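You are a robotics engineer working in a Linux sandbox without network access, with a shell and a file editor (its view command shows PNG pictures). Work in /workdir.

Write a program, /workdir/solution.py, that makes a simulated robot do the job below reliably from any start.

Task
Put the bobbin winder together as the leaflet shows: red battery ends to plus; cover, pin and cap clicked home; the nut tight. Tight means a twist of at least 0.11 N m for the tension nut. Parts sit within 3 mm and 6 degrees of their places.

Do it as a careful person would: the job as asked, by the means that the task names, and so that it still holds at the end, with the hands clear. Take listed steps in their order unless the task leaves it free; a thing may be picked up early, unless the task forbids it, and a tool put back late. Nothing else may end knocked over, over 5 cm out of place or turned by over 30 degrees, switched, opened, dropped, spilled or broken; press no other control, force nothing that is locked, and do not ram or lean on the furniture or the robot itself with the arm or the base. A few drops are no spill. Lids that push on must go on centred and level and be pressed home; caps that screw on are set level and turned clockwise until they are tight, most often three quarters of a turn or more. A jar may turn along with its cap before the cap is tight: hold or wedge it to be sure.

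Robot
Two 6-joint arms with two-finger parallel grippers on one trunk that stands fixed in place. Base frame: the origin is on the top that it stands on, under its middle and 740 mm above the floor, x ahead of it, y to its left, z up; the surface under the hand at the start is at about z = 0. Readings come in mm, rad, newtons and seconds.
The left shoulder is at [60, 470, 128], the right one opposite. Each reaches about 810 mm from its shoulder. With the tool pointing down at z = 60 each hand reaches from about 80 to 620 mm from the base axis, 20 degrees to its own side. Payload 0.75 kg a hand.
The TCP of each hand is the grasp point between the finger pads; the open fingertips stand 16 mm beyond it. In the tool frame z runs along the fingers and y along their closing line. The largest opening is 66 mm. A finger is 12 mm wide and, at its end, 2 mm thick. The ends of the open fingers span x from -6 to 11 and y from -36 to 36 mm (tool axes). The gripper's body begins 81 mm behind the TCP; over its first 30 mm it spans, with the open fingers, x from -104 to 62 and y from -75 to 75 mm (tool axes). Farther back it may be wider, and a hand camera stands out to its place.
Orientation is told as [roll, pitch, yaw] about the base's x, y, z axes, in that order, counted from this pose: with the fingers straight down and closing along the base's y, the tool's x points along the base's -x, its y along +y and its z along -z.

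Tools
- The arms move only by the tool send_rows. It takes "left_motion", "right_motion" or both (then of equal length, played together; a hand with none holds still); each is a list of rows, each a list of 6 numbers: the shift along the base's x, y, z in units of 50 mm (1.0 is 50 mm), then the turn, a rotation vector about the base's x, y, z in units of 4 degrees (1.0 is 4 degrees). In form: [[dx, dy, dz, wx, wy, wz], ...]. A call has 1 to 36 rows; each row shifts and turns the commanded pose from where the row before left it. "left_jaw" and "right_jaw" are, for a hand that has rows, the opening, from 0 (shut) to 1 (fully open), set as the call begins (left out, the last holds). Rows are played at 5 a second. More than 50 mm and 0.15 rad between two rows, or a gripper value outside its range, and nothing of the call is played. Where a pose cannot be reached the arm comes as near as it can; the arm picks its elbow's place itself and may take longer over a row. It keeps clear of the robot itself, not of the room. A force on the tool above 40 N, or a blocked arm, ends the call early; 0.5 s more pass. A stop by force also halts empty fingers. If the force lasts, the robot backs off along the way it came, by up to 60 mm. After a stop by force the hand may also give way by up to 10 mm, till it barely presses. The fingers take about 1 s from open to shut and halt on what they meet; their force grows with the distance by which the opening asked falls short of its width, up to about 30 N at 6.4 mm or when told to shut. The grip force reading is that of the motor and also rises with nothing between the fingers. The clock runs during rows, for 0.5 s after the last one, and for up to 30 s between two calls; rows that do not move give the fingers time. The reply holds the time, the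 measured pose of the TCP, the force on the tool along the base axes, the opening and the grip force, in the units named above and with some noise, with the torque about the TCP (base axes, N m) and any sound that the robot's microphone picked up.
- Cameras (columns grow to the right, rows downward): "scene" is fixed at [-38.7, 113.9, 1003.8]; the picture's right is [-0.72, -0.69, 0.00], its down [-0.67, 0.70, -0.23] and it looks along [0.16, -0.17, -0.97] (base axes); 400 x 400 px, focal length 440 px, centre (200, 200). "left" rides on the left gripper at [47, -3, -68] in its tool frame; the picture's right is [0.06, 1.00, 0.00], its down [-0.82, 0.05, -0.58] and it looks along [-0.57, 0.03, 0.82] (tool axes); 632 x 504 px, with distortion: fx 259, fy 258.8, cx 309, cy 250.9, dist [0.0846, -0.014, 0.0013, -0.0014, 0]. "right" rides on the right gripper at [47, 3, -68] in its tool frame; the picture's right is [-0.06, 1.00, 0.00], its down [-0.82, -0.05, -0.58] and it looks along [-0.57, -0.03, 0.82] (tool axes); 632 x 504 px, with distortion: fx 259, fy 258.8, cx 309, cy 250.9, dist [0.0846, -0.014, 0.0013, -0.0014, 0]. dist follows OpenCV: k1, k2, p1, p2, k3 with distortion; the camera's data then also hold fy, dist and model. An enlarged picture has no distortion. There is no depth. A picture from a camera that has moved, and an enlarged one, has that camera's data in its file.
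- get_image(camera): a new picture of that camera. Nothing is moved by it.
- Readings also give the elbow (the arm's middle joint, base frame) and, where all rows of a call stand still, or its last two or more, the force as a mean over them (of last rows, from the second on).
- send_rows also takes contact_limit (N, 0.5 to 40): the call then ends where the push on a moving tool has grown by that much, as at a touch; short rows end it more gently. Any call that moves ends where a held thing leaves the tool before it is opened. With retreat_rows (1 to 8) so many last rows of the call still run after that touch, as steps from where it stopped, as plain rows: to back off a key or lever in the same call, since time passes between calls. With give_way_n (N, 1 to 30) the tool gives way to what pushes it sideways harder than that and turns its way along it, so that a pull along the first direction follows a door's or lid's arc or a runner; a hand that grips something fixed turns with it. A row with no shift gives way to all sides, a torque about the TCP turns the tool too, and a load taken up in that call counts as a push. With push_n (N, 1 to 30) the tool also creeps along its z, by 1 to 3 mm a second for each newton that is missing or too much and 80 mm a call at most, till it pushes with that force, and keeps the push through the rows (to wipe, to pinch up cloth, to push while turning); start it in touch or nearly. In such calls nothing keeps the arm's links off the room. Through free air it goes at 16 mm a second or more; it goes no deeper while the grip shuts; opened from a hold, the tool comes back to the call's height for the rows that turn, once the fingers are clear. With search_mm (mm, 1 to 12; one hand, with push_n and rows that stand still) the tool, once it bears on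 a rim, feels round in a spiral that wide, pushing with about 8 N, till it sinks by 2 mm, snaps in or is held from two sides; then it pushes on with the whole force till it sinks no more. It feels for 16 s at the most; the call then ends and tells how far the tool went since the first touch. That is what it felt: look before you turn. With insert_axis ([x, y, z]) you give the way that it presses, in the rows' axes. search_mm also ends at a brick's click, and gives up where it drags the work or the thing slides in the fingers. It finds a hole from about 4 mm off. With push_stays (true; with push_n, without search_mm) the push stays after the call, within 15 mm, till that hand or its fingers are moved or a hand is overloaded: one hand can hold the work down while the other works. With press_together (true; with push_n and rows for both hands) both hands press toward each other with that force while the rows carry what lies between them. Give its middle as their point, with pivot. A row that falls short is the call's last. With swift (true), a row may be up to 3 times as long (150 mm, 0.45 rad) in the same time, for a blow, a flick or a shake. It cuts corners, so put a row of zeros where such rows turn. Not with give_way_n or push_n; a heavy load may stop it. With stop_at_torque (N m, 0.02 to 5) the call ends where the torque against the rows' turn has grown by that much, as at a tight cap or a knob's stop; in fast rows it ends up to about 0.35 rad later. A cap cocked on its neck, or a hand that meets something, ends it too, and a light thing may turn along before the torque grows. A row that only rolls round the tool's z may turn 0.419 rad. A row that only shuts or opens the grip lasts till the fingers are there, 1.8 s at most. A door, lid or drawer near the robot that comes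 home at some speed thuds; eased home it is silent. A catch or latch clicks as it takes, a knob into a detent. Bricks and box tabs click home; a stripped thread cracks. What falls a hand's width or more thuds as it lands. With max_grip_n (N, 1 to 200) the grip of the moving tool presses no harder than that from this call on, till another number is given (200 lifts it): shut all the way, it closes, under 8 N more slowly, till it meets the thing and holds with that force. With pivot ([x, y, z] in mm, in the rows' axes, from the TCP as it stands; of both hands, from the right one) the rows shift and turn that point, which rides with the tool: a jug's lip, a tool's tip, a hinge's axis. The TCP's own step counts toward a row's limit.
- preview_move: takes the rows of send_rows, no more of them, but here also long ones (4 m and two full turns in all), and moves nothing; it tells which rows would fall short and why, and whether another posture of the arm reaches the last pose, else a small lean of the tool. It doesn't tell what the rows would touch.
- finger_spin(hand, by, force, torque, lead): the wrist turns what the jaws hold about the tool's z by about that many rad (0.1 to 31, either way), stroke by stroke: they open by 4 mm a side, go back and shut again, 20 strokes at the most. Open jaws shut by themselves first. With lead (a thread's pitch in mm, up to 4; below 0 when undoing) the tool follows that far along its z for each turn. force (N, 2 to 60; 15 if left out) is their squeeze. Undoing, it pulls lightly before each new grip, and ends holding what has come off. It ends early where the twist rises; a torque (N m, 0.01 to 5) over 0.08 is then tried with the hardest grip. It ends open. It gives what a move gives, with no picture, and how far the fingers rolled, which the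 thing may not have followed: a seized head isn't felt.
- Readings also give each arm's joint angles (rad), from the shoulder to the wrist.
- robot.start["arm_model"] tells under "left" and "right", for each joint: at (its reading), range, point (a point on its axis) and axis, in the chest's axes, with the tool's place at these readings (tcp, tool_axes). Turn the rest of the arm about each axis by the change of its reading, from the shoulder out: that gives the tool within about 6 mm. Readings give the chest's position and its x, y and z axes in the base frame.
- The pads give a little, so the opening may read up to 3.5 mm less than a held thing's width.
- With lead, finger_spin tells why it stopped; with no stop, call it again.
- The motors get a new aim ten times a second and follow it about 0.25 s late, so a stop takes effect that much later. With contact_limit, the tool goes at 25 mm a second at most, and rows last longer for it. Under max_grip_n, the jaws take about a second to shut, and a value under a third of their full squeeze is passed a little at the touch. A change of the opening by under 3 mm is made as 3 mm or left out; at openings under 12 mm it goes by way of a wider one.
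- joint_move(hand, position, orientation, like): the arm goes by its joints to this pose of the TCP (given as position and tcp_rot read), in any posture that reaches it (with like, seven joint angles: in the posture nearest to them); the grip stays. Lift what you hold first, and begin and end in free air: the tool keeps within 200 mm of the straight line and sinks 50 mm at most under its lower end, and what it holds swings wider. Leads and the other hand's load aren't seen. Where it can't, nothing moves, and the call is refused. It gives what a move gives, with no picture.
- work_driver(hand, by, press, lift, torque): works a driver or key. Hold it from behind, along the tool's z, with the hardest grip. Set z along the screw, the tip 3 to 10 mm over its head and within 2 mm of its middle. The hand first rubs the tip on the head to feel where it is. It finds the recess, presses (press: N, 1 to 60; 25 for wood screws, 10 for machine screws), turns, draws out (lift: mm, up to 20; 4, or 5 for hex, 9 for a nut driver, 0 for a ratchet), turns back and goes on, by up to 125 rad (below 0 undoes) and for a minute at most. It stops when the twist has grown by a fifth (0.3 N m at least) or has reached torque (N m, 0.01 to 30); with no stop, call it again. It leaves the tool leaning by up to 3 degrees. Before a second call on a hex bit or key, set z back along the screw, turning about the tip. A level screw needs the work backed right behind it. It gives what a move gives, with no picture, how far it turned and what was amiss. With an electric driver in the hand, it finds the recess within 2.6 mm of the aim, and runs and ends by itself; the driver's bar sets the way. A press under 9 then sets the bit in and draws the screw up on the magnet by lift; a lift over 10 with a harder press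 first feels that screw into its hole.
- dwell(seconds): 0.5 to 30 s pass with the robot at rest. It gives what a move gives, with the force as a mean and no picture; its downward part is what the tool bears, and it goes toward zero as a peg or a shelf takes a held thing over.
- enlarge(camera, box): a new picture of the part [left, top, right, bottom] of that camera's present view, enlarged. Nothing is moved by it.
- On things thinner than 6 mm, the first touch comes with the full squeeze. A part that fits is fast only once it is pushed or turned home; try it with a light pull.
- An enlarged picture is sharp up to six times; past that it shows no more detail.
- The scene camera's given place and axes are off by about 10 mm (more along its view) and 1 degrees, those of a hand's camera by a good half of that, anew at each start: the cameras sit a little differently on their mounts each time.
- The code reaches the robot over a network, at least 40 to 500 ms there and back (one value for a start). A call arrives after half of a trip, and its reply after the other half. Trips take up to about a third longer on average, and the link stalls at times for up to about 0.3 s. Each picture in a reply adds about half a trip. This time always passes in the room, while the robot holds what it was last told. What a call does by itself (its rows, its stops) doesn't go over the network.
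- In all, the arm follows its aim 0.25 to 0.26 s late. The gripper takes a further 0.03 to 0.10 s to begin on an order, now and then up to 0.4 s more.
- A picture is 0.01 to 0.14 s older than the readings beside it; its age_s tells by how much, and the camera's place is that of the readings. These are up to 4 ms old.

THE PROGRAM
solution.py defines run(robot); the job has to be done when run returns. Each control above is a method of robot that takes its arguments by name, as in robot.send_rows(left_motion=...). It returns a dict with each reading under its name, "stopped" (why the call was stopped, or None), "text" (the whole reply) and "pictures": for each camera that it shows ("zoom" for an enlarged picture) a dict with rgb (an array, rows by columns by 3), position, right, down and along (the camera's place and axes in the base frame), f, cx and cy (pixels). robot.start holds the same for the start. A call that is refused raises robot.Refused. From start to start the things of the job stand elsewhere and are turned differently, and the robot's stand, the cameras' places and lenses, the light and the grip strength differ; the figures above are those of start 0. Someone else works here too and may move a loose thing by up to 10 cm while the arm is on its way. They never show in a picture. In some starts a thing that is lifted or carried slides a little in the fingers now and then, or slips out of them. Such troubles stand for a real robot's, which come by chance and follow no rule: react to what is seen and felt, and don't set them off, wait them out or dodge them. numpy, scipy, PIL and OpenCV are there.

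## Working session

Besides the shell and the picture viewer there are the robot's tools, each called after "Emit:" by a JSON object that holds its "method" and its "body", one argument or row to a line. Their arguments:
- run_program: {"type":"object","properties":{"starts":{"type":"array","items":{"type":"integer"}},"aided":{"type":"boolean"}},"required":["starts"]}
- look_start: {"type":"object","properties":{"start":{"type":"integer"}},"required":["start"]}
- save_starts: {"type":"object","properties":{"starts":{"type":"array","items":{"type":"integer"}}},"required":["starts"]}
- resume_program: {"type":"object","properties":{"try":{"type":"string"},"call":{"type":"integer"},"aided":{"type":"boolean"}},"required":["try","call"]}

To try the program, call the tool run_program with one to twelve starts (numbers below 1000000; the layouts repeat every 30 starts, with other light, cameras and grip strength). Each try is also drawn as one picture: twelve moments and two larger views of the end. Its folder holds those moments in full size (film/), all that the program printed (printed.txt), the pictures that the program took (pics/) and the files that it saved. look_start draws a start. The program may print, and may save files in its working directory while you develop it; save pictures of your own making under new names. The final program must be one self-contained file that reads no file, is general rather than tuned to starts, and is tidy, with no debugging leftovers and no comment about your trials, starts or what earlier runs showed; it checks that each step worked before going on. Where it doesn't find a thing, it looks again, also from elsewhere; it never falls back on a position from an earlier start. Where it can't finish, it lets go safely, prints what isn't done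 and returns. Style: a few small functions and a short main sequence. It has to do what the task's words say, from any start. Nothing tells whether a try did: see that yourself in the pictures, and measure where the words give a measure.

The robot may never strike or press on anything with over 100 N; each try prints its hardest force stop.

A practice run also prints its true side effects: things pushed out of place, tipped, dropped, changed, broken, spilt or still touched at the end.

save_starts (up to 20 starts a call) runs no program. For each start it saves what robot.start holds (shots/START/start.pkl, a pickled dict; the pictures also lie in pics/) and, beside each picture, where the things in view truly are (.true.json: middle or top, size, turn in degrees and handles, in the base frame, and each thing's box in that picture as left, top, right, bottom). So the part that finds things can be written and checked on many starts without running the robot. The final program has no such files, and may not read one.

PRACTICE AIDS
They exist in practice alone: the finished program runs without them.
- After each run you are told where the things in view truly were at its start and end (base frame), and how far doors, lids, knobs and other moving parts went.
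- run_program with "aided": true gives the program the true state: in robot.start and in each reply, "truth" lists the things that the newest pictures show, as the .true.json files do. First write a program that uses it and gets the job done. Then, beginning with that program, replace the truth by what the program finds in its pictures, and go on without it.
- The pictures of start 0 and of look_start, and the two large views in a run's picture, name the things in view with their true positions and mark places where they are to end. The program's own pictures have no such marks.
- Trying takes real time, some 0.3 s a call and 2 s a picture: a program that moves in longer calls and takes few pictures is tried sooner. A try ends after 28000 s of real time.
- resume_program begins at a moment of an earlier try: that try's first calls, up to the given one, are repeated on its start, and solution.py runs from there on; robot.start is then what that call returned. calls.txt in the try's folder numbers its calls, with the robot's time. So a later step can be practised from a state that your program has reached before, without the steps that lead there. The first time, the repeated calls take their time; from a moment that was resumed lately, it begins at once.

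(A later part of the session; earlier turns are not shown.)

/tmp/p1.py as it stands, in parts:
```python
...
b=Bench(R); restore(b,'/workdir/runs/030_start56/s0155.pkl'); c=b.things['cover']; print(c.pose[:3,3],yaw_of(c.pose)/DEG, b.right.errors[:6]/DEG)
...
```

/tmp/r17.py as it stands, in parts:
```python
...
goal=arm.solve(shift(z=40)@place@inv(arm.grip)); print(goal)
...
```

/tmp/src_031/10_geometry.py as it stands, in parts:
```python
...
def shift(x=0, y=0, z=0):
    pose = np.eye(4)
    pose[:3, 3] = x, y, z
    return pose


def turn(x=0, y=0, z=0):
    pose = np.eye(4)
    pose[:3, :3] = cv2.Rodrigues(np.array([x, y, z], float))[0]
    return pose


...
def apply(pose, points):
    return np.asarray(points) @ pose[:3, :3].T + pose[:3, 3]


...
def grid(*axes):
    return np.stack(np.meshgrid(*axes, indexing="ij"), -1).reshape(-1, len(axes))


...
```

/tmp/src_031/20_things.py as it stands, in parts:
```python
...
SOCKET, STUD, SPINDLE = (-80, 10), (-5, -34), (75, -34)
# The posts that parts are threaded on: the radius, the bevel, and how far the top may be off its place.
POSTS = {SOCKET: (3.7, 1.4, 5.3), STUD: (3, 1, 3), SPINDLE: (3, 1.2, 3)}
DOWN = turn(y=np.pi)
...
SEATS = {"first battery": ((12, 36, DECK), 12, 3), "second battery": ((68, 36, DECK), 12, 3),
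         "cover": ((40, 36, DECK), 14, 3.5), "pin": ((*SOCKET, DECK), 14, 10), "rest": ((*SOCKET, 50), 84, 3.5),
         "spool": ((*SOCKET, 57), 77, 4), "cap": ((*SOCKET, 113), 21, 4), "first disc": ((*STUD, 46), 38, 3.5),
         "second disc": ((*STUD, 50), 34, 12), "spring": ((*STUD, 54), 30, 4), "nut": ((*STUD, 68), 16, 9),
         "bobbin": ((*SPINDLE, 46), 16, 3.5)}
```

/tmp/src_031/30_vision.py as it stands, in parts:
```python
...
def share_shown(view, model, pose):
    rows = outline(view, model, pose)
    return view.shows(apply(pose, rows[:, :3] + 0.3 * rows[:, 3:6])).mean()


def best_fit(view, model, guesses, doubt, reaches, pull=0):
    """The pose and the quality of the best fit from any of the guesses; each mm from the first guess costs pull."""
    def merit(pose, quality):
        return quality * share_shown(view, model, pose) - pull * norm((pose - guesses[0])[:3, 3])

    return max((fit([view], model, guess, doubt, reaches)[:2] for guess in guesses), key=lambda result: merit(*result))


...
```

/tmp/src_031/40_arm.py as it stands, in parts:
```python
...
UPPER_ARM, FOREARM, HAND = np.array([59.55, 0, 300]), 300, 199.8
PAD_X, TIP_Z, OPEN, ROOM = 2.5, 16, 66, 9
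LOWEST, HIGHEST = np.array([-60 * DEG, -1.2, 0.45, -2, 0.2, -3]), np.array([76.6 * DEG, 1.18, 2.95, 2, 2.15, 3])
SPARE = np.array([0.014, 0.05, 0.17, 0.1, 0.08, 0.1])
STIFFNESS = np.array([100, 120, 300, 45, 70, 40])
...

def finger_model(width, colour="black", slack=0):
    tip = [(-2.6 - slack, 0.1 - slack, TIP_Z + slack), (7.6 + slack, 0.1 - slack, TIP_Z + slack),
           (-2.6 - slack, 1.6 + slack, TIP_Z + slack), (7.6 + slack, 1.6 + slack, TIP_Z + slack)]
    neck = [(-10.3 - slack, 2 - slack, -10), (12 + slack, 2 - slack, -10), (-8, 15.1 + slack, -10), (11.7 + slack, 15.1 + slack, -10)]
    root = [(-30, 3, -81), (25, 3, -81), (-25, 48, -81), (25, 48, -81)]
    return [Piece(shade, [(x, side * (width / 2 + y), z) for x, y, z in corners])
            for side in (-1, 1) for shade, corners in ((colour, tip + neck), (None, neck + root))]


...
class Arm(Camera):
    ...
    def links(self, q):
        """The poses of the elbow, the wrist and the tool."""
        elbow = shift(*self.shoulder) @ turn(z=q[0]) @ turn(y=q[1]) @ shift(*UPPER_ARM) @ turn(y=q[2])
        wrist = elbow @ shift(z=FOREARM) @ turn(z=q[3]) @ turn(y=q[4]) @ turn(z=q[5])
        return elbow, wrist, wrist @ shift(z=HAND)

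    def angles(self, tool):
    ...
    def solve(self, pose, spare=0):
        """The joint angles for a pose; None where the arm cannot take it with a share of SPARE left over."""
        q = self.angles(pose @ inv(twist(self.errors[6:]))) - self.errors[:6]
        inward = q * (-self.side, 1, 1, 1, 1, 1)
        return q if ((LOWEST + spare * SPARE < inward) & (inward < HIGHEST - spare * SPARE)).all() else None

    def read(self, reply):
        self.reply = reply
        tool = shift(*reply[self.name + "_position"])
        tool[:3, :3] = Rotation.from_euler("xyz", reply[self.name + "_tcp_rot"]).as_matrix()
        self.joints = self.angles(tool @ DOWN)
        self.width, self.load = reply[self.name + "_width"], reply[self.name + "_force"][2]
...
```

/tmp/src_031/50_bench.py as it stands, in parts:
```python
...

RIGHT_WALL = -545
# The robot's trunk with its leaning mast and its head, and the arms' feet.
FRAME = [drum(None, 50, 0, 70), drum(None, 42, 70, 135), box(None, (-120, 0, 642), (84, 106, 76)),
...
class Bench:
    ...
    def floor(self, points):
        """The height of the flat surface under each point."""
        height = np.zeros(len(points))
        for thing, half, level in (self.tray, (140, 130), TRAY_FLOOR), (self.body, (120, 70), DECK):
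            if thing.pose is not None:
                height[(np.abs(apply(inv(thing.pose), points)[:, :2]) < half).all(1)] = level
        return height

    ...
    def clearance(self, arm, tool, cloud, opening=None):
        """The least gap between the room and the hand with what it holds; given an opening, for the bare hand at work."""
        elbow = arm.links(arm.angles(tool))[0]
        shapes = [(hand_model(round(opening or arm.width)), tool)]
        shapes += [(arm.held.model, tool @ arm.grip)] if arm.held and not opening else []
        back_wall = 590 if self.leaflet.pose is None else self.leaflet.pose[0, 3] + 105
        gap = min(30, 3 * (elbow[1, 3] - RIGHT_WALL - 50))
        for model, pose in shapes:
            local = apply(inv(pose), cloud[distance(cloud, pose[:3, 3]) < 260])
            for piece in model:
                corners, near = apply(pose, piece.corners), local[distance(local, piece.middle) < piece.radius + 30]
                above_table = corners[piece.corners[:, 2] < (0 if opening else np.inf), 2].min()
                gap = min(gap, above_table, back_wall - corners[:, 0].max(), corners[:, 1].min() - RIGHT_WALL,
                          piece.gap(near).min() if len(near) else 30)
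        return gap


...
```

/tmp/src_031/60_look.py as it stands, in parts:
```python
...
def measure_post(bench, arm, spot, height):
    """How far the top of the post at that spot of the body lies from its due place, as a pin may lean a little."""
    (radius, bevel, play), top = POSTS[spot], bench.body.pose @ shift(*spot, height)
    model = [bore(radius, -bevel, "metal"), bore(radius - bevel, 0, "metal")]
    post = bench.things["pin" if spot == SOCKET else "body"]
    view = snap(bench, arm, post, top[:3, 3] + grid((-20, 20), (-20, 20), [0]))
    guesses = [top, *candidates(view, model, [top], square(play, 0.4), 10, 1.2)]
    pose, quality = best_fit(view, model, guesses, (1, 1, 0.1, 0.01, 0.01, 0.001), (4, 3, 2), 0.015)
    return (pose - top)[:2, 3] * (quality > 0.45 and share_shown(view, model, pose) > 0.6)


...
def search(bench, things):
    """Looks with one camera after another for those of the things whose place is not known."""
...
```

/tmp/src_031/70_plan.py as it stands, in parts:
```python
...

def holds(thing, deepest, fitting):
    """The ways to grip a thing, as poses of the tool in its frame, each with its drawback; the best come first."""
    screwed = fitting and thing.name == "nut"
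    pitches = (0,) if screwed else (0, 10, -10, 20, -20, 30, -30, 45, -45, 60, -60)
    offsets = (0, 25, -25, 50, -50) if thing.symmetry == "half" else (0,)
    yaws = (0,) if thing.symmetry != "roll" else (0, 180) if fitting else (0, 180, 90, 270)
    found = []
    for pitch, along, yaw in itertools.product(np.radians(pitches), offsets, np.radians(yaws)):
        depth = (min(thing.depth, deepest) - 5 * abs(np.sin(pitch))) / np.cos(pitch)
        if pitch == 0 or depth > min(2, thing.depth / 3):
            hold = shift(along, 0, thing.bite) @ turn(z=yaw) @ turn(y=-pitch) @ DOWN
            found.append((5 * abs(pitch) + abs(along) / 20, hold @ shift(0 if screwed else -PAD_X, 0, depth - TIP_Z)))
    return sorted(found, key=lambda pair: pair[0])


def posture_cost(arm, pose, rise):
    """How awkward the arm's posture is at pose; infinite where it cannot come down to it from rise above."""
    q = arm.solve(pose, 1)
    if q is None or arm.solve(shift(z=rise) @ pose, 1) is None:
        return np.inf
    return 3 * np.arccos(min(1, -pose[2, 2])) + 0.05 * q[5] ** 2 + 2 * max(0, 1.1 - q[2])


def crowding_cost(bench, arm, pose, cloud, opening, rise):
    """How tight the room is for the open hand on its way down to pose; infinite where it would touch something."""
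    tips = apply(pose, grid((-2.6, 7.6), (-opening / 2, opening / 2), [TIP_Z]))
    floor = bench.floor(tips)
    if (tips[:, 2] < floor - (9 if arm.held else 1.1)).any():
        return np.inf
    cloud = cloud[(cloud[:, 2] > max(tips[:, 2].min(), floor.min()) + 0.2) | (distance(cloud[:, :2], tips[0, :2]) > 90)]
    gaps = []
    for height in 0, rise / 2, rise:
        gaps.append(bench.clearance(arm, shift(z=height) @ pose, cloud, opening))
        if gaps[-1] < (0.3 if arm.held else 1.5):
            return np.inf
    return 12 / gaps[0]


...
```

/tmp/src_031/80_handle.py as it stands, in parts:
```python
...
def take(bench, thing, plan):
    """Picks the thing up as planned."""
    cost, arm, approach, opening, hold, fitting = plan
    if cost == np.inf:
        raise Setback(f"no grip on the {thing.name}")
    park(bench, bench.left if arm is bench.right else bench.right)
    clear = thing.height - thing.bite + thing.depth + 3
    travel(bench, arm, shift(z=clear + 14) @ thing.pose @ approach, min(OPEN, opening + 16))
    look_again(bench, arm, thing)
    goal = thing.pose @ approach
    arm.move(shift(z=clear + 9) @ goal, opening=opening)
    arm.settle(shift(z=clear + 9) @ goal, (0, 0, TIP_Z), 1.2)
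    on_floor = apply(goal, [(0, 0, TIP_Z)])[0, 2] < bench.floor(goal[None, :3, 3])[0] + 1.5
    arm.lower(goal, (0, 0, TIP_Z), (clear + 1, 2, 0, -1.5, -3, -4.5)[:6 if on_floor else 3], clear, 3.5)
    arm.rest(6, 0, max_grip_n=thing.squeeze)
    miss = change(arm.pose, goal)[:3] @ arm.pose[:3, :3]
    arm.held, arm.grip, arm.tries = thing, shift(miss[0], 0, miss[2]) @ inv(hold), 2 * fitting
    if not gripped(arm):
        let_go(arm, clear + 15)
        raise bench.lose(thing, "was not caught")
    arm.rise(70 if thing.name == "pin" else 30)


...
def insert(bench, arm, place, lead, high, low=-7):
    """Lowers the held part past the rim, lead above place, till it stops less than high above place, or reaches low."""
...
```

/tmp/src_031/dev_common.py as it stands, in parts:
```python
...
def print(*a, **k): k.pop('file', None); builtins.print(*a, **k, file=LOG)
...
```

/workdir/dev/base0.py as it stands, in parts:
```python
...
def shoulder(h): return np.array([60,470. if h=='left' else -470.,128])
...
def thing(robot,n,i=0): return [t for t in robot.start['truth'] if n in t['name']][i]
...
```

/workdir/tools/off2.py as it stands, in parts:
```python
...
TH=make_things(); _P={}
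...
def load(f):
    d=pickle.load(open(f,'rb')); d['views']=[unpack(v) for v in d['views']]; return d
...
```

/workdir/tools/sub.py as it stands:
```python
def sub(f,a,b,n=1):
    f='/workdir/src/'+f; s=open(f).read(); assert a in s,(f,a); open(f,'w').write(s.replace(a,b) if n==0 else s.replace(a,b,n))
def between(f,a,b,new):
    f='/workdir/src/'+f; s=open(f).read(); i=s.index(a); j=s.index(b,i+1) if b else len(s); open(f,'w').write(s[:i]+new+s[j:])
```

```bash
cd /workdir && for s in 58 59 60 72 80 85; do echo "== $s"; awk '/^take fit left cover/{p=1} p{print} /^install cover/{p=0}' runs/031_start$s/log.txt | grep -v "^--\|width" | cut -c1-250; done
```

```text
== 58
take fit left cover 2.5 lean 0 t=288 cpu=73
  [041] measure l cover q=0.82 s=0.9 at (326.6,34.6,0.1) tilt 0.0 d=(0.3,1.8,0.1,0,0,0.1)
    lower l (0.4,0.5,17.8|2) (0.1,0.3,2.6|3) (0.3,0.1,0.7|2)
  [042] measure_held l cover q=0.91 s=0.8 at (250.5,123.2,93) tilt 0.1 d=(0.1,0,0,0,0,0)
  [043] measure_body l  q=0.95 s=0.1 at (259.5,174.2,0.5) tilt 0.5 d=(-0.4,0.7,-0.4,0.3,-0.1,0)
    lower l (0.6,-0.3,17.3|2) (0.0,0.6,15.1|2) (0.4,0.2,13.4|2) (0.1,0.8,12.1|2) (0.3,0.6,11.4|2) (-0.1,0.6,10.0|2) (-0.1,0.5,7.4|4) (-0.1,0.4,7.2|16)
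    lower l (1.1,0.1,18.7|2) (0.6,0.0,14.9|3) (0.3,-0.1,13.4|3) (-0.1,-0.3,12.8|2) (-0.5,0.6,11.4|2) (-0.3,0.2,9.3|3) (-0.1,-0.2,7.5|1) (0.2,-0.6,7.1|13)
    lower l (0.3,0.2,19.1|2) (0.4,0.6,15.1|2) (-0.1,1.1,13.7|2) (-0.1,1.0,11.7|2) (-0.2,1.0,10.9|2) (-0.2,0.6,9.6|2) (-0.0,0.7,8.0|2) (0.1,0.6,5.1|2) (-0.1,-0.1,1.9|3) (0.0,-0.4,1.5|8) (0.0,-0.4,1.1|11)
    press [ 0.44 -0.83  0.82] [-1.1, 1.0, 15.3]
    ! l 367 235 ['heard: snap']
    press [ 0.34 -0.84 -0.07] [0.6, -1.7, 25.0]
  [044] measure l cover q=1.00 s=0.9 at (251.7,120.8,37) tilt 0.5 d=(-0.5,-0.1,0.2,0,0,-0.1)
install cover  t=371 cpu=75 call=238
== 59
take fit left cover 3.0 lean 0 t=381 cpu=67
  [045] measure l cover q=0.88 s=0.8 at (265.4,0.5,0.1) tilt 0.0 d=(0.2,0.9,0.1,0,0,0.3)
    lower l (0.1,-0.2,17.0|2) (-0.1,0.3,1.9|2) (-0.0,0.1,-0.3|2)
  [046] measure_held l cover q=0.94 s=0.7 at (147.6,196.9,91.1) tilt 0.1 d=(-0.1,0,0,0,0,0)
  [047] measure_body l  q=0.88 s=0.0 at (169.7,150.4,-0.2) tilt 0.6 d=(0.4,0.3,-0.1,0.4,-0.2,0)
    lower l (0.4,-1.0,18.5|3) (0.4,-0.1,14.6|3) (0.3,0.3,12.9|2) (0.3,0.6,11.9|3) (-0.3,0.2,11.1|3) (-0.1,0.2,9.9|3) (0.1,-0.3,7.5|3) (0.0,-0.0,7.1|17)
    lower l (0.1,-1.6,17.5|4) (-0.4,0.4,14.3|3) (-0.2,0.5,12.8|3) (-0.3,0.3,11.9|3) (-0.4,-0.2,10.6|3) (-0.2,-0.8,9.2|3) (-0.2,0.3,7.7|2) (-0.2,0.3,6.8|18)
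    lower l (0.3,-1.1,17.7|2) (-0.2,-0.4,14.5|2) (-0.1,-0.5,13.2|2) (-0.2,-0.6,11.4|3) (-0.2,-0.4,10.9|2) (-0.2,-0.2,9.7|3) (0.1,-0.5,7.3|3) (-0.1,-0.6,6.7|18)
    lower l (-0.5,-1.0,18.5|3) (-0.4,-0.9,14.9|2) (-0.3,-0.8,13.1|2) (-0.3,-0.9,12.5|2) (-0.3,-0.7,11.6|4) (-0.2,-0.5,9.9|5) (-0.2,-0.1,8.4|13)
    lower l (-0.7,-1.6,18.4|2) (-0.7,-0.7,14.5|3) (-0.6,-0.0,13.5|2) (-0.5,-0.2,11.4|3) (-0.4,-0.2,11.0|3) (-0.6,-0.2,9.3|2) (-0.2,-0.9,8.0|7)
    lower l (-0.6,-0.7,18.3|2) (-0.5,-0.5,14.8|2) (-0.5,-0.3,13.7|2) (-0.4,-0.5,12.2|3) (-0.4,-0.7,10.5|2) (-0.5,-0.3,9.2|3) (-0.0,-0.9,7.8|9)
    lower l (-1.1,-0.1,17.9|3) (-1.0,-0.8,14.6|2) (-0.8,-1.0,13.1|3) (-0.7,-1.3,11.8|2) (-0.7,-1.0,10.3|2) (-0.6,-1.0,9.2|4) (-0.6,-0.8,7.1|4) (-0.4,-0.6,3.6|2) (-0.5,-0.5,2.4|6) (0.0,-0.9,1.1|11)
    press [-1.57 -0.3   0.79] [-0.1, 2.8, 17.1]
    ! l 566 342 ['heard: snap']
    press [-1.78  0.39 -0.12] [-1.1, 1.3, 26.0]
  [048] measure l cover q=1.00 s=0.8 at (144.6,198.7,36.4) tilt 0.6 d=(-0.8,-0.6,0.2,0,0,-0.2)
install cover  t=570 cpu=70 call=345
== 60
take fit left cover 3.1 lean 0 t=441 cpu=67
  [044] measure l cover q=0.86 s=1.0 at (289.3,47.5,0.3) tilt 0.0 d=(-1.1,-0.3,0.3,0,0,-0.1)
    lower l (-0.4,0.7,16.6|2) (0.1,0.1,1.9|1) (0.1,0.1,-0.7|2)
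  [045] measure_held l cover q=0.88 s=0.8 at (130.1,196.4,90.6) tilt 0.7 d=(-0.2,0,0,0,-0.1,0)
  [046] measure_body l  q=0.89 s=0.1 at (182.5,194.3,-0.1) tilt 0.6 d=(0.1,0.3,0.1,0.6,0,0)
    lower l (0.2,0.1,18.1|2) (-0.2,0.3,14.4|2) (-0.0,0.3,13.2|2) (-0.1,0.2,12.2|2) (-0.0,-0.5,11.1|2) (0.0,-0.6,9.2|2) (0.5,-0.8,7.1|2) (0.4,-0.5,6.6|16)
    lower l (0.2,0.3,18.0|3) (0.4,-0.5,14.4|2) (0.3,0.4,13.4|2) (0.2,1.0,12.2|2) (0.3,0.6,11.0|2) (0.3,0.6,9.7|2) (0.3,0.3,7.9|2) (0.1,0.8,6.5|17)
    lower l (0.4,0.4,18.6|2) (0.6,0.7,14.7|2) (0.7,0.4,13.7|2) (0.8,-0.1,11.9|3) (0.9,0.1,10.3|2) (0.6,0.1,9.3|2) (0.9,-0.5,7.4|3) (0.6,0.2,4.0|1) (0.3,0.2,1.6|3) (0.2,-0.2,0.9|8) (0.3,-0.4,0.7|14)
    press [-0.42 -0.75  0.42] [-1.1, 0.4, 13.2]
    ! l 542 291 ['heard: snap']
    press [-0.84 -0.68 -0.47] [-1.6, -2.9, 25.1]
  [047] measure l cover q=0.94 s=1.0 at (128.8,194.8,36.5) tilt 0.6 d=(0,-0.3,0,0,0,0)
install cover  t=546 cpu=69 call=294
== 72
take fit left cover 2.7 lean 0 t=420 cpu=92
  [050] measure l cover q=0.74 s=0.8 at (265.8,49.1,0.1) tilt 0.0 d=(0.3,0.1,0.1,0,0,0)
    lower l (0.1,-0.6,17.6|2) (-0.1,-0.2,2.7|2) (-0.1,-0.2,0.7|3)
  [051] measure_held l cover q=0.91 s=0.8 at (205,156.1,93) tilt 0.3 d=(-0.2,0,0,0,-0.1,0)
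  [052] measure_body l  q=0.86 s=0.0 at (237.5,197.8,0.2) tilt 0.0 d=(0.6,0.1,-0.2,0.1,0.1,0)
    lower l (0.1,0.0,17.7|3) (-0.4,1.1,13.8|2) (-0.3,0.9,12.6|2) (-0.2,0.3,12.1|3) (-0.3,0.8,11.4|2) (0.0,0.2,9.8|2) (0.3,-0.2,7.6|4) (0.3,-0.3,7.5|14)
    lower l (0.3,0.2,18.6|3) (0.6,-0.4,15.2|2) (0.8,-0.6,14.6|3) (0.9,-0.4,12.4|2) (0.6,-0.3,11.6|3) (0.8,-0.6,8.9|3) (1.0,-1.1,7.5|6) (1.0,-1.1,7.4|16)
    lower l (0.3,0.2,18.3|2) (0.9,-0.6,15.2|2) (0.9,-0.7,13.1|2) (0.9,-0.3,12.3|2) (0.7,-0.2,11.3|2) (0.9,-0.1,9.4|3) (0.8,-0.3,7.8|2) (1.0,-0.1,6.3|8) (0.9,0.2,2.8|7) (0.8,0.0,1.5|9)
    ! l 501 332 ['heard: snap']
    press [0.42 1.49 0.11] [-4.3, 7.7, 19.0]
  [053] measure l cover q=1.00 s=0.8 at (203,156.6,36.4) tilt 0.0 d=(-0.4,0.4,0.2,0,0,0.1)
install cover  t=505 cpu=94 call=335
== 80
take fit left cover 2.4 lean 0 t=295 cpu=68
  [041] measure l cover q=0.81 s=0.8 at (316,13.1,0.1) tilt 0.0 d=(2.1,-0.6,0.1,0,0,0.3)
    lower l (0.3,0.4,17.6|2) (-0.5,0.3,1.5|2) (-0.7,1.0,-1.0|2)
  [042] measure_held l cover q=0.93 s=0.8 at (186.1,202.7,91.2) tilt 0.5 d=(-0.3,0,0.1,0,-0.2,0)
  [043] measure_body l  q=0.93 s=0.0 at (208.1,152.8,-0.4) tilt 0.3 d=(-0.3,-0.1,-0.3,0.4,0.2,0.1)
    lower l (-0.1,-0.4,18.5|2) (0.5,-0.3,15.1|3) (0.3,-0.3,14.4|2) (0.3,0.3,12.5|2) (0.6,-0.2,10.8|3) (0.4,-0.0,9.3|3) (0.3,-0.3,8.4|7)
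    lower l (0.0,-0.2,18.2|2) (0.3,-0.8,15.0|2) (-0.1,0.1,13.7|3) (-0.2,-0.1,12.5|2) (-0.4,-0.5,11.3|2) (-0.3,-0.3,9.5|3) (-0.4,-0.4,8.5|6) (-0.4,-0.5,8.0|17)
    lower l (-0.6,-0.2,18.6|3) (0.1,-0.2,15.0|3) (-0.2,-0.3,13.1|3) (-0.5,-0.2,12.2|3) (-0.5,0.0,10.9|3) (-0.3,-0.3,8.6|2) (-0.5,-0.2,7.0|2) (-0.3,-0.2,4.8|3) (-0.2,-0.3,2.1|10)
    press [-1.12  0.08  1.86] [-1.4, 2.9, 15.8]
    ! l 364 229 ['heard: snap']
    press [-1.24  0.75  0.57] [-0.5, 1.5, 25.6]
  [044] measure l cover q=0.92 s=0.8 at (184.6,201.2,36) tilt 0.3 d=(-0.1,-0.1,0.2,0,0,0)
install cover  t=368 cpu=70 call=232
== 85
take fit left cover 2.5 lean 0 t=470 cpu=91
  [046] measure l cover q=0.86 s=0.8 at (288.6,14.7,0.1) tilt 0.0 d=(-0.5,-3.4,0.1,0,0,0.1)
    lower l (-0.3,1.3,17.5|2) (0.6,-0.7,1.8|1) (-0.2,0.6,-1.3|2)
  [047] measure_held l cover q=0.94 s=0.7 at (210.4,89,87.7) tilt 0.5 d=(-0.1,0,0,-0.1,0,0)
  [048] measure_body l  q=0.83 s=0.1 at (191.5,140,0.6) tilt 0.4 d=(-0.1,-0.9,-0.1,0.3,0.3,0)
    lower l (0.1,-0.6,18.7|3) (-0.3,-0.1,15.4|1) (-0.2,-0.7,13.5|2) (-0.4,-0.1,12.6|1) (-0.2,-0.2,11.3|1) (-0.2,-0.7,10.2|3) (-0.5,-0.3,8.6|2) (-0.3,-1.1,4.3|3) (-0.5,-0.7,1.5|4) (-0.5,-1.0,1.1|12)
    press [-0.28 -1.15  1.02] [0.0, -1.6, 17.1]
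    ! l 530 306 ['heard: snap']
    press [-0.79 -1.15  0.23] [-1.5, -2.5, 27.7]
  [049] measure l cover q=1.00 s=0.8 at (209.3,88.9,36.9) tilt 0.4 d=(-0.2,0.9,0.1,0,0,0.1)
install cover  t=534 cpu=93 call=309
```

```bash
cd /workdir && for s in 60 72 85 86; do echo "== $s"; awk '/^take fit left second disc/{p=1} p{print} /^install second disc/{p=0}' runs/031_start$s/log.txt | grep -v "^--\|width" | cut -c1-280; done
```

```text
== 60
take fit left second disc 4.5 lean 0 t=1032 cpu=92
  [079] measure l second disc q=0.82 s=1.0 at (214.9,-90.2,16) tilt 0.0 d=(-1.2,1.3,0,0,0,0)
    lower l (-0.8,-0.3,9.8|2) (-0.6,0.4,1.2|2) (-0.7,0.8,-1.8|2)
  [080] measure_held l second disc q=0.90 s=0.9 at (209.8,214.1,124) tilt 1.1 d=(0.8,0.1,0,0.2,0.8,0)
  [081] measure_body l  q=0.75 s=0.3 at (181.3,193.7,-0.1) tilt 0.4 d=(0.5,0.4,0,0.1,0.6,0)
  [082] measure_post l  q=0.47 s=1.0 at (208.8,215.3,83.9) tilt 0.3 d=(-1.1,-0.4,0,0,0,0)
    lower l (0.2,0.2,38.3|2) (0.0,0.2,34.1|3) (-0.1,0.3,33.7|2) (0.2,-0.1,33.1|11)
    lower l (-0.6,0.3,37.9|3) (-0.3,-0.1,34.4|3) (-0.0,-0.2,33.0|2) (-0.0,-0.1,32.5|2) (-0.0,0.1,32.1|9)
    lower l (-0.6,0.4,37.7|3) (-0.2,-0.3,34.1|2) (0.3,-0.6,33.1|6) (0.3,-0.6,33.1|11)
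    lower l (0.6,0.5,38.0|2) (0.2,0.3,33.7|2) (0.4,0.4,33.0|13)
    lower l (0.6,0.3,38.3|2) (-0.1,0.2,34.9|3) (0.1,0.3,33.7|2) (-0.2,0.1,32.4|4) (-0.7,-0.3,31.8|5) (-1.1,-0.2,29.1|4) (-1.1,-0.3,26.2|2) (-0.9,-0.5,19.1|2) (-0.9,-0.8,10.4|3) (-1.0,-0.7,7.3|2) (-0.8,-0.8,6.2|2)
  [083] measure l second disc q=0.77 s=0.9 at (208.6,215.7,49.9) tilt 0.4 d=(0,-0.7,-0.1,0,0,0)
install second disc  t=1176 cpu=94 call=643
== 72
take fit left second disc 6.0 lean 10 t=908 cpu=110
  [083] measure l second disc q=0.87 s=1.0 at (270.7,-94.9,16) tilt 0.0 d=(0.2,0.7,0,0,0,0)
    lower l (-0.2,0.4,8.0|2) (0.1,-0.0,1.0|3) (-0.1,0.2,-0.3|3)
  [084] measure_held l second disc q=0.89 s=0.9 at (239.6,231.1,125.6) tilt 0.1 d=(-1,0,0.8,-0.1,0.3,0)
  [085] measure_body l  q=0.84 s=0.3 at (237.1,197,-0.4) tilt 0.1 d=(0.1,0.3,-0.1,0,0.1,0)
  [086] measure_post l  q=0.67 s=1.0 at (237.8,231.5,83.6) tilt 0.1 d=(-0.1,-0.2,0,0,0,0)
    lower l (0.4,0.2,39.2|2) (0.6,-0.4,34.9|2) (0.7,-0.9,34.1|6)
    lower l (0.6,-0.4,38.3|4) (0.0,0.5,36.2|2) (-0.2,0.8,34.7|3) (0.1,0.8,33.6|6) (0.0,0.9,33.4|11)
    lower l (-0.8,-0.7,39.1|3) (-0.0,-0.8,35.3|2) (0.0,-0.1,34.3|3) (-0.5,-0.9,33.5|8)
    lower l (0.1,0.7,38.8|3) (0.2,0.6,35.0|3) (0.2,0.9,34.1|10)
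    lower l (-0.9,0.1,38.0|3) (0.4,-0.2,35.3|3) (0.1,0.1,33.7|2) (-0.0,0.2,32.1|4) (-0.3,0.6,30.3|3) (-0.3,0.7,29.1|3) (0.5,0.6,25.8|2) (0.4,0.7,19.6|3) (0.2,1.1,10.4|3) (0.2,0.7,7.4|3) (0.4,0.6,5.5|4)
  [087] measure l second disc q=0.77 s=0.9 at (237.6,231,49.6) tilt 0.1 d=(0.6,0,0,0,0,0)
install second disc  t=1023 cpu=112 call=670
== 85
take fit left second disc 8.0 lean 20 t=976 cpu=111
  [081] measure l second disc q=0.76 s=1.0 at (224.3,-139.2,16.2) tilt 0.0 d=(-2,-0.3,0.2,0,0,0)
    lower l (-0.5,0.9,8.4|2) (-0.2,-0.2,-0.2|2)
  [082] measure_held l second disc q=0.86 s=0.9 at (164.4,160.8,126) tilt 0.2 d=(-0.9,0.3,1.9,0.1,0.1,0)
  [083] measure_body l  q=0.90 s=0.3 at (191.4,138.2,-0.4) tilt 0.3 d=(1.2,-0.1,-0.3,0,-0.2,-0.2)
  [084] measure_post l  q=0.74 s=1.0 at (162.3,156.6,83.5) tilt 0.2 d=(0,0,0,0,0,0)
    lower l (-0.3,0.3,38.2|3) (0.0,-0.1,35.4|2) (0.1,0.1,34.3|3) (0.3,-0.4,33.7|9)
    lower l (-0.0,-0.7,39.0|2) (-0.7,0.5,34.3|3) (-0.6,0.4,33.7|5) (-0.7,0.4,33.5|9)
    lower l (0.1,0.7,38.3|3) (0.6,-0.0,34.4|2) (0.2,-0.3,33.8|4) (0.0,-0.8,33.4|4) (0.4,-1.0,30.4|3) (0.4,-1.3,29.2|3) (0.3,-1.6,27.0|2) (-0.5,-0.8,19.8|3) (0.2,-1.4,9.4|3) (0.1,-1.4,6.6|4) (-0.3,-1.6,5.4|8)
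  [085] measure l second disc q=0.91 s=0.9 at (162.9,156.4,49.6) tilt 0.3 d=(0.3,0.6,0,0,0,0)
install second disc  t=1050 cpu=113 call=643
== 86
take fit left second disc 7.7 lean 20 t=1274 cpu=386
  [102] measure l second disc q=0.61 s=1.0 at (331.4,-90.4,16.1) tilt 0.0 d=(0.4,0,0.1,0,0,0)
    lower l (-0.4,0.1,8.8|2) (-0.1,-0.1,2.3|3) (-0.4,0.2,-1.1|2)
  [103] measure_held l second disc q=0.90 s=0.9 at (200.5,165.3,126.2) tilt 0.5 d=(-1.5,0,1.5,0,0.2,0)
  [104] measure_body l  q=0.87 s=0.3 at (237.2,164.4,-0.1) tilt 0.3 d=(0.1,0.5,-0.2,-0.4,-0.3,-0.2)
  [105] measure_post l  q=0.80 s=1.0 at (203,165.1,84.1) tilt 0.4 d=(-0.1,-0.3,0,-0.1,0,0)
    lower l (0.1,-0.9,38.6|3) (-0.2,-0.1,35.7|3) (-0.1,-0.8,33.2|4) (-0.2,-0.4,32.7|3) (-0.2,0.0,31.2|3) (-0.1,0.1,29.0|4) (-0.1,-0.2,26.2|3) (-0.2,0.1,19.8|3) (-0.3,0.1,10.8|4) (-0.2,0.1,7.9|3) (-0.0,0.1,5.9|3)
  [106] measure l second disc q=0.94 s=0.9 at (202.6,165,50) tilt 0.3 d=(-0.2,0,-0.1,0,0,0)
install second disc  t=1321 cpu=388 call=885
```

```bash
cd /workdir && python - <<'E'
import glob,re,collections
for f in sorted(glob.glob('runs/03[01]*/log.txt')):
    L=open(f).read().split('\n'); out=[]
    for i,l in enumerate(L):
        m=re.search(r'measure_held l (.*?) q=([\d.]+).*d=\((.*?),(.*?),(.*?),',l)
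        if m and i+2<len(L) and 'measure_body' in L[i+1] and 'measure_post' in L[i+2] and m[1] in('first disc','second disc','spring','nut'):
            post=re.search(r'\[(\d+)\].*q=([\d.]+).*at \((.*?),(.*?),.*d=\((.*?),(.*?),',L[i+2]).groups(); j=i+3
            n=0
            while j<len(L) and (L[j].startswith('    lower') or 'measure_held' in L[j]): n+=L[j].startswith('    lower'); j+=1
            out.append(f'{m[1][:3]}:{n} q{post[1]} {post[2]},{post[3]} d{post[4]},{post[5]}'.ljust(38))
    print(f.split('start')[1].split('/')[0],*out)
E
```

```text
46 fir:1 q0.77 218.9,170.1 d0.1,0         sec:2 q0.75 218.7,170.5 d-0.1,0        spr:1 q0.62 218.7,170.8 d0,0           nut:1 q0.90 218.8,170.4 d-0.1,0       
47 fir:1 q0.79 239.9,193.3 d0,0           sec:1 q0.92 240,193 d-0.2,-0.2         spr:1 q0.76 240,193.3 d-0.1,0.2        nut:1 q0.72 236.7,192.6 d1.5,-2.4     
48 fir:1 q0.67 196.8,113.8 d-0.2,0        sec:1 q0.73 197,113.9 d-0.4,0.1        spr:1 q0.93 197.1,114 d-0.1,-0.3       nut:1 q0.72 196.9,114 d-0.3,-0.1      
49 fir:1 q0.65 154.8,150 d-0.4,-0.1       sec:5 q0.68 155.3,150.4 d0.2,0.4       spr:1 q0.90 155.2,150.2 d-0.1,-0.1     nut:3 q0.58 155,150.2 d-0.3,0         
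50 fir:1 q0.84 239.4,138.5 d0.3,0.1       sec:1 q0.80 239.7,138.2 d-0.1,-0.1     spr:1 q0.80 239.5,137.9 d-0.3,-0.3     nut:1 q0.82 239.8,138.1 d-0.1,-0.2    
51 fir:1 q0.82 206.7,215.6 d0.1,-0.1      sec:1 q0.87 207.1,215.6 d0,0.1         spr:1 q0.93 206.8,215.7 d0.1,0         nut:4 q0.74 204.4,215.3 d1,0.9        
52 fir:1 q0.76 149.9,197.8 d0.2,0.1       sec:1 q0.66 149.6,198.4 d-0.1,0.1      spr:1 q0.81 149.7,198 d0,-0.2          nut:1 q0.90 149.9,197.9 d0,-0.2       
53 fir:1 q0.84 243.6,171.8 d0,-0.2        sec:1 q0.97 243.7,173.1 d-0.4,-0.6     spr:1 q0.84 243.5,171.9 d-0.2,-0.1     nut:1 q0.86 243.9,171.8 d-0.4,-0.6    
54 fir:1 q0.61 167.8,204.9 d0,-0.2        sec:1 q0.75 168.1,205.3 d-0.2,0.2      spr:1 q0.83 168.2,204.5 d0,0.1         nut:1 q0.68 167.9,205 d-0.1,0         
55 fir:1 q0.87 161.1,157.6 d0,-0.1        sec:1 q0.80 161.3,157 d-0.1,-0.1       spr:1 q0.92 161.3,157.9 d-1,-0.1       nut:1 q0.91 161.2,157.4 d-0.2,-0.3    
56
57 fir:1 q0.77 159.1,221.2 d0.1,0.1       sec:1 q0.65 158.9,221.5 d0,-0.2        spr:1 q1.00 158.8,221.6 d-0.1,0        nut:1 q0.86 158.9,221.5 d-0.9,-0.3    
116 fir:1 q0.74 202,165.2 d-0.2,-0.1       sec:1 q0.72 202.3,165.6 d-0.1,-0.1     spr:1 q0.55 201.7,165.6 d-0.2,0.1      nut:1 q0.88 202.1,165.4 d-0.4,0.2     
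58 fir:1 q0.90 241.8,203.4 d-0.1,-0.2     sec:1 q0.81 242.2,204.1 d-0.3,-0.2     spr:1 q0.93 241.7,203.2 d-0.4,-0.4     nut:3 q0.85 241.9,203.1 d-0.5,-0.4    
59 fir:1 q0.78 200.6,135.8 d0.1,0.1       sec:1 q0.87 200.8,136 d0.1,0.1         spr:1 q0.52 200.4,136.2 d0,-0.4        nut:1 q0.84 200.4,135.9 d-0.1,0       
60 fir:1 q0.53 209.1,215.1 d-0.1,-0.2     sec:5 q0.47 208.8,215.3 d-1.1,-0.4     spr:1 q0.60 209,215 d-0.5,-0.3         nut:1 q0.67 209,215 d-0.5,0           
61 fir:1 q0.85 266.9,152.6 d0,-0.1        sec:1 q0.81 267.1,153.1 d-0.7,-0.6     spr:1 q0.85 267.1,153 d-0.2,-0.7       nut:1 q0.83 267.1,153 d-1.2,-0.5      
72 fir:1 q0.60 238,231.8 d-0.1,-0.2       sec:5 q0.67 237.8,231.5 d-0.1,-0.2     spr:1 q0.81 237.8,232.1 d-1,-0.3       nut:6 q0.52 237.5,229.3 d-1.1,2.9     
73 fir:1 q0.72 189.8,218.8 d-0.1,-0.2     sec:1 q0.86 190.1,219.1 d0,-0.2        spr:1 q0.75 190.2,219.1 d0.3,-0.2      nut:1 q0.75 189.9,218.6 d-0.5,-0.5    
74 fir:1 q0.92 178.9,207.7 d0.1,0         sec:1 q0.58 179,208 d-0.3,-0.8         spr:1 q0.85 179.3,207.6 d0.1,0.1       nut:1 q0.93 178.6,208 d-0.1,0         
76
80 fir:1 q0.96 239,138.2 d0,0.1           sec:11 q0.67 242.8,140.6 d2.7,-2.7     sec:11 q0.79 239.5,138.3 d-0.5,-0.5    sec:0 q0.77 239.2,138.4 d-0.6,-0.3    
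85 fir:1 q0.77 162.9,157.5 d-0.1,0        sec:3 q0.74 162.3,156.6 d0,0           spr:1 q0.80 162.8,157.6 d-0.2,-0.3     nut:1 q0.92 162.6,157.7 d-0.1,-0.3    
86 fir:1 q0.57 202.2,164.8 d-0.3,0        sec:1 q0.80 203,165.1 d-0.1,-0.3       spr:1 q0.49 202.2,164.7 d-0.4,-0.3     nut:1 q0.77 202.3,164.9 d-0.6,0       
```

```bash
cd /workdir && python - <<'E'
import sys; sys.path.insert(0,'tools')
from sub import *
# 1 elbow limit
sub('50_bench.py','RIGHT_WALL = -545\n','')
sub('40_arm.py','PAD_X, TIP_Z, OPEN, ROOM = 2.5, 16, 66, 9\n','PAD_X, TIP_Z, OPEN, ROOM = 2.5, 16, 66, 9\nRIGHT_WALL = -545\n')
sub('40_arm.py','''        inward = q * (-self.side, 1, 1, 1, 1, 1)
        return q if ((LOWEST + spare * SPARE < inward) & (inward < HIGHEST - spare * SPARE)).all() else None
''','''        inward = q * (-self.side, 1, 1, 1, 1, 1)
        in_range = ((LOWEST + spare * SPARE < inward) & (inward < HIGHEST - spare * SPARE)).all()
        return q if in_range and self.elbow_room(q) > -5 else None

    def elbow_room(self, q):
        """The gap between the elbow and the wall on the robot's right."""
        return self.shoulder[1] + np.sin(q[0]) * (UPPER_ARM @ (np.cos(q[1]), 0, np.sin(q[1]))) - 50 - RIGHT_WALL
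''')
sub('50_bench.py','''        elbow = arm.links(arm.angles(tool))[0]
''','')
sub('50_bench.py','gap = min(30, 3 * (elbow[1, 3] - RIGHT_WALL - 50))','gap = min(30, 3 * arm.elbow_room(arm.angles(tool)))')
# 2 posts
sub('20_things.py','STUD: (3, 1, 3), SPINDLE: (3, 1.2, 3)','STUD: (3, 1, 1.3), SPINDLE: (3, 1.2, 1.3)')
sub('60_look.py','''    return (pose - top)[:2, 3] * (quality > 0.45 and share_shown(view, model, pose) > 0.6)
''','''    offset = (pose - top)[:2, 3]
    return offset * (quality > 0.45 and share_shown(view, model, pose) > 0.6 and norm(offset) < 1.25 * play)
''')
# 5 holds
between('70_plan.py','def holds(','def posture_cost','''def holds(thing, deepest, fitting):
    """The ways to grip a thing, as poses of the tool in its frame, each with its drawback; the best come first."""
    screwed, room = fitting and thing.name == "nut", min(thing.depth, deepest)
    pitches = (0,) if screwed else (0, 10, -10, 20, -20, 30, -30, 40, -40, 48, -48, 55, -55, 62, -62)
    offsets = (0, 25, -25, 50, -50) if thing.symmetry == "half" else (0,)
    yaws = (0,) if thing.symmetry != "roll" else (0, 180) if fitting else (0, 180, 90, 270)
    found = []
    for pitch, along, yaw in itertools.product(np.radians(pitches), offsets, np.radians(yaws)):
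        # A pitched fingertip dips with one corner; where the floor is near, the thing is gripped closer to that corner.
        inset = min(5, 0.55 * room / max(abs(np.sin(pitch)), 0.01))
        depth = (room - inset * abs(np.sin(pitch))) / np.cos(pitch)
        if pitch == 0 or min(inset, depth) > (1.7 if fitting else 1):
            hold = shift(along, 0, thing.bite) @ turn(z=yaw) @ turn(y=-pitch) @ DOWN
            hold = hold @ shift(0 if screwed else -PAD_X - np.sign(pitch) * (5 - inset), 0, depth - TIP_Z)
            found.append((5 * abs(pitch) + abs(along) / 20 + 5 - inset + 4 * max(0, 1.7 - depth), hold))
    return sorted(found, key=lambda pair: pair[0])


''')
sub('80_handle.py','''    on_floor = apply(goal, [(0, 0, TIP_Z)])[0, 2] < bench.floor(goal[None, :3, 3])[0] + 1.5
''','''    on_floor = apply(goal, fingertips(0))[:, 2].min() < bench.floor(goal[None, :3, 3])[0] + 1.5
''')
sub('70_plan.py','''    tips = apply(pose, grid((-2.6, 7.6), (-opening / 2, opening / 2), [TIP_Z]))
''','''    tips = apply(pose, fingertips(opening))
''')
sub('40_arm.py','''def finger_model(''','''def fingertips(width):
    return grid((-2.6, 7.6), (-width / 2, width / 2), [TIP_Z])


def finger_model(''')
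E
cat > /tmp/h1.py <<'E'
exec(open('/workdir/tools/off3.py').read())
for n,deep in (('first disc',2),('first disc',10),('cap',11),('rest',3.5),('first battery',7),('bobbin',5.5),('spring',8),('cover',13)):
    t=TH[n]
    for fitting in (True,False):
        o=[]
        for d,h in holds(t,deep,fitting):
            p=np.degrees(np.arctan2(h[0,2],-h[2,2])); b=apply(inv(h),(h[0,3]*0,0,t.bite))
            if p>=0 and abs(h[1,1]-1)<.01 and (n!='cover' or abs(b[0])<8): o.append(f'{p:.0f}:c{d:.1f} x{b[0]:.1f} d{16-b[2]:.1f} low{apply(h,fingertips(0))[:,2].min():.1f}')
        print(n,deep,fitting,' | '.join(o))
E
python /tmp/h1.py
```

```text
first disc 2 True 0:c0.0 x2.5 d2.0 low0.0
first disc 2 False 0:c0.0 x2.5 d2.0 low0.0 | 10:c3.1 x2.5 d1.1 low-0.0 | 30:c8.1 x5.3 d1.0 low-0.1 | 40:c8.9 x5.8 d1.2 low-0.1 | 55:c9.0 x6.2 d1.6 low-0.1 | 48:c9.1 x6.0 d1.3 low-0.1 | 62:c9.2 x6.3 d1.9 low-0.1
first disc 10 True 0:c0.0 x2.5 d4.0 low-2.0 | 10:c0.9 x2.5 d3.2 low-2.0 | 20:c1.7 x2.5 d2.4 low-2.0 | 30:c3.2 x3.1 d2.1 low-2.1 | 40:c5.1 x4.1 d2.3 low-2.1 | 48:c6.2 x4.5 d2.7 low-2.1 | 55:c7.1 x4.8 d3.1 low-2.1 | 62:c7.9 x5.0 d3.8 low-2.1
first disc 10 False 0:c0.0 x2.5 d4.0 low-2.0 | 10:c0.9 x2.5 d3.2 low-2.0 | 20:c1.7 x2.5 d2.4 low-2.0 | 30:c3.2 x3.1 d2.1 low-2.1 | 40:c5.1 x4.1 d2.3 low-2.1 | 48:c6.2 x4.5 d2.7 low-2.1 | 55:c7.1 x4.8 d3.1 low-2.1 | 62:c7.9 x5.0 d3.8 low-2.1
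cap 11 True 0:c0.0 x2.5 d5.0 low6.0 | 10:c0.9 x2.5 d4.2 low6.0 | 20:c1.7 x2.5 d3.5 low6.0 | 30:c2.6 x2.5 d2.9 low5.9 | 40:c4.2 x3.2 d2.9 low5.9 | 48:c5.5 x3.8 d3.4 low5.9 | 55:c6.4 x4.1 d3.9 low5.9 | 62:c7.3 x4.4 d4.8 low5.9
cap 11 False 0:c0.0 x2.5 d5.0 low6.0 | 10:c0.9 x2.5 d4.2 low6.0 | 20:c1.7 x2.5 d3.5 low6.0 | 30:c2.6 x2.5 d2.9 low5.9 | 40:c4.2 x3.2 d2.9 low5.9 | 48:c5.5 x3.8 d3.4 low5.9 | 55:c6.4 x4.1 d3.9 low5.9 | 62:c7.3 x4.4 d4.8 low5.9
rest 3.5 True 0:c0.0 x2.5 d3.5 low0.0 | 10:c0.9 x2.5 d2.7 low-0.0 | 20:c1.7 x2.5 d1.9 low-0.0 | 30:c3.8 x3.6 d1.8 low-0.1 | 40:c5.5 x4.5 d2.1 low-0.1 | 48:c6.6 x4.9 d2.4 low-0.1 | 55:c7.4 x5.2 d2.7 low-0.1 | 62:c8.2 x5.3 d3.4 low-0.1
rest 3.5 False 0:c0.0 x2.5 d3.5 low0.0 | 10:c0.9 x2.5 d2.7 low-0.0 | 20:c1.7 x2.5 d1.9 low-0.0 | 30:c3.8 x3.6 d1.8 low-0.1 | 40:c5.5 x4.5 d2.1 low-0.1 | 48:c6.6 x4.9 d2.4 low-0.1 | 55:c7.4 x5.2 d2.7 low-0.1 | 62:c8.2 x5.3 d3.4 low-0.1
first battery 7 True 0:c0.0 x2.5 d3.5 low3.5 | 10:c0.9 x2.5 d2.7 low3.5 | 20:c1.7 x2.5 d1.9 low3.5 | 30:c3.8 x3.6 d1.8 low3.4 | 40:c5.5 x4.5 d2.1 low3.4 | 48:c6.6 x4.9 d2.4 low3.4 | 55:c7.4 x5.2 d2.7 low3.4 | 62:c8.2 x5.3 d3.4 low3.4
first battery 7 False 0:c0.0 x2.5 d3.5 low3.5 | 10:c0.9 x2.5 d2.7 low3.5 | 20:c1.7 x2.5 d1.9 low3.5 | 30:c3.8 x3.6 d1.8 low3.4 | 40:c5.5 x4.5 d2.1 low3.4 | 48:c6.6 x4.9 d2.4 low3.4 | 55:c7.4 x5.2 d2.7 low3.4 | 62:c8.2 x5.3 d3.4 low3.4
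bobbin 5.5 True 0:c0.0 x2.5 d5.5 low0.0 | 10:c0.9 x2.5 d4.7 low-0.0 | 20:c1.7 x2.5 d4.0 low-0.0 | 30:c2.6 x2.5 d3.5 low-0.1 | 40:c3.8 x2.8 d3.2 low-0.1 | 48:c5.1 x3.4 d3.7 low-0.1 | 55:c6.1 x3.8 d4.3 low-0.1 | 62:c7.0 x4.1 d5.3 low-0.1
bobbin 5.5 False 0:c0.0 x2.5 d5.5 low0.0 | 10:c0.9 x2.5 d4.7 low-0.0 | 20:c1.7 x2.5 d4.0 low-0.0 | 30:c2.6 x2.5 d3.5 low-0.1 | 40:c3.8 x2.8 d3.2 low-0.1 | 48:c5.1 x3.4 d3.7 low-0.1 | 55:c6.1 x3.8 d4.3 low-0.1 | 62:c7.0 x4.1 d5.3 low-0.1
spring 8 True 0:c0.0 x2.5 d5.0 low3.0 | 10:c0.9 x2.5 d4.2 low3.0 | 20:c1.7 x2.5 d3.5 low3.0 | 30:c2.6 x2.5 d2.9 low2.9 | 40:c4.2 x3.2 d2.9 low2.9 | 48:c5.5 x3.8 d3.4 low2.9 | 55:c6.4 x4.1 d3.9 low2.9 | 62:c7.3 x4.4 d4.8 low2.9
spring 8 False 0:c0.0 x2.5 d5.0 low3.0 | 10:c0.9 x2.5 d4.2 low3.0 | 20:c1.7 x2.5 d3.5 low3.0 | 30:c2.6 x2.5 d2.9 low2.9 | 40:c4.2 x3.2 d2.9 low2.9 | 48:c5.5 x3.8 d3.4 low2.9 | 55:c6.4 x4.1 d3.9 low2.9 | 62:c7.3 x4.4 d4.8 low2.9
cover 13 True 0:c0.0 x2.5 d7.0 low6.0 | 10:c0.9 x2.5 d6.2 low6.0 | 20:c1.7 x2.5 d5.6 low6.0 | 30:c2.6 x2.5 d5.2 low5.9 | 40:c3.5 x2.5 d4.9 low5.9 | 48:c4.2 x2.5 d4.9 low5.9 | 55:c5.1 x2.8 d5.5 low5.9 | 62:c6.1 x3.1 d6.7 low5.9
cover 13 False 0:c0.0 x2.5 d7.0 low6.0 | 10:c0.9 x2.5 d6.2 low6.0 | 20:c1.7 x2.5 d5.6 low6.0 | 30:c2.6 x2.5 d5.2 low5.9 | 40:c3.5 x2.5 d4.9 low5.9 | 48:c4.2 x2.5 d4.9 low5.9 | 55:c5.1 x2.8 d5.5 low5.9 | 62:c6.1 x3.1 d6.7 low5.9
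```

```bash
cd /workdir && sed -i 's/ + 5 - inset + 4 \* max(0, 1.7 - depth), hold/ + 5 - inset + 10 * max(0, 1.7 - depth), hold/' src/70_plan.py && cat > /tmp/h2.py <<'E'
exec(open('/workdir/tools/off2.py').read())
import re
def look(view,part,place,high):
    pose,q=best_fit(view,part.model,[shift(z=z)@place for z in (0,-4,4,8)],(0.7,0.7,3,0.01,0.01,0.01),(5,3,2))
    return q,(pose-place)[:3,3]
for run in sorted(glob.glob('runs/031_*')):
    L=open(run+'/log.txt').read().split('\n'); o=[]
    for i,l in enumerate(L):
        if l.startswith(('install first disc','install second disc')):
            n=re.search(r'\[(\d+)\]',L[i-1])[1]; d=load(f'{run}/f{n}.pkl'); marks=dict(d['marks']); v=d['views'][0]
            place=marks['body']@shift(*SEATS['second disc'][0])
            q,off=look(v,TH['second disc'],place,12)
            o.append(f"{d['thing'][:3]} q{q:.2f} {off}")
    print(run[-3:],*o)
E
python /tmp/h2.py
```

```text
116 fir q0.88 [-0.57  0.21 -5.05] sec q0.93 [-0.04 -0.76 -0.25]
t58 fir q0.87 [-0.37  0.19 -4.47] sec q0.84 [-0.21 -0.25 -0.61]
t59 fir q0.90 [ 0.35 -0.31 -4.25] sec q0.96 [ 0.64  0.4  -0.98]
t60 fir q0.88 [ 0.6   0.19 -4.75] sec q0.74 [ 0.23 -0.25 -2.17]
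t61 fir q0.95 [ 0.52 -0.27 -4.99] sec q0.80 [ 0.92  0.29 -1.65]
t72 fir q0.71 [-0.19 -0.54 -4.21] sec q0.76 [-0.28 -0.73 -0.68]
t73 fir q0.88 [ 0.49 -0.34 -4.85] sec q0.92 [-0.07  0.01 -0.5 ]
t74 fir q0.96 [ 0.02  0.44 -4.31] sec q0.82 [-0.13 -0.5  -1.26]
t76
t80 fir q0.91 [-0.06  0.21 -4.7 ]
t85 fir q0.85 [ 0.52  0.27 -4.46] sec q0.91 [ 0.62 -0.18 -0.22]
t86 fir q0.82 [ 0.53  0.04 -4.76] sec q0.93 [-0.23  0.03 -0.61]
```

```bash
cd /workdir && grep -h "body is not\|^drag_body" runs/0{28,29,30,31}*/log.txt | sort | uniq -c | head -20; grep "^search_large" runs/0{28,29,30,31}*/log.txt | awk -F't=' '{split($2,a," "); if (a[1]>250) print}' | cut -c1-200; ls runs/031_start80/film runs/031_start80/pics | head -30
```

```text
      3 SETBACK the body is not where it was
      3 Trying again: the body is not where it was.
      1 drag_body left  t=179 cpu=48 call=120
      1 drag_body left  t=214 cpu=69 call=123
      1 drag_body left  t=219 cpu=62 call=119
      1 drag_body left  t=229 cpu=63 call=105
      1 drag_body left  t=378 cpu=77 call=211
      1 drag_body left  t=380 cpu=81 call=226
      1 drag_body left  t=507 cpu=88 call=274
runs/028_start30/log.txt:search_large scene [('body', [118.0, 204.0, 0.0])] t=275 cpu=58 call=158
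runs/028_start32/log.txt:search_large scene [('body', [263.0, 171.0, 0.0])] t=1679 cpu=127 call=902
runs/028_start34/log.txt:search_large scene [('body', [218.0, 141.0, 0.0])] t=1886 cpu=130 call=1281
runs/029_start44/log.txt:search_large scene [('body', [143.0, 210.0, 0.0])] t=383 cpu=81 call=214
runs/029_start44/log.txt:search_large scene [('body', [181.0, 209.0, 0.0])] t=512 cpu=92 call=277
runs/031_start74/log.txt:search_large scene [('body', [143.0, 213.0, 0.0])] t=384 cpu=85 call=229
runs/031_start80/film:
00_0s.png
01_53s.png
02_103s.png
03_147s.png
04_237s.png
05_373s.png
06_573s.png
07_743s.png
08_914s.png
09_1069s.png
10_1317s.png
11_1580s.png

runs/031_start80/pics:
000_left.json
000_left.png
000_right.json
000_right.png
000_scene.json
000_scene.png
004_right.json
004_right.png
005_zoom.json
005_zoom.png
011_left.json
011_left.png
012_zoom.json
012_zoom.png
013_scene.json
```

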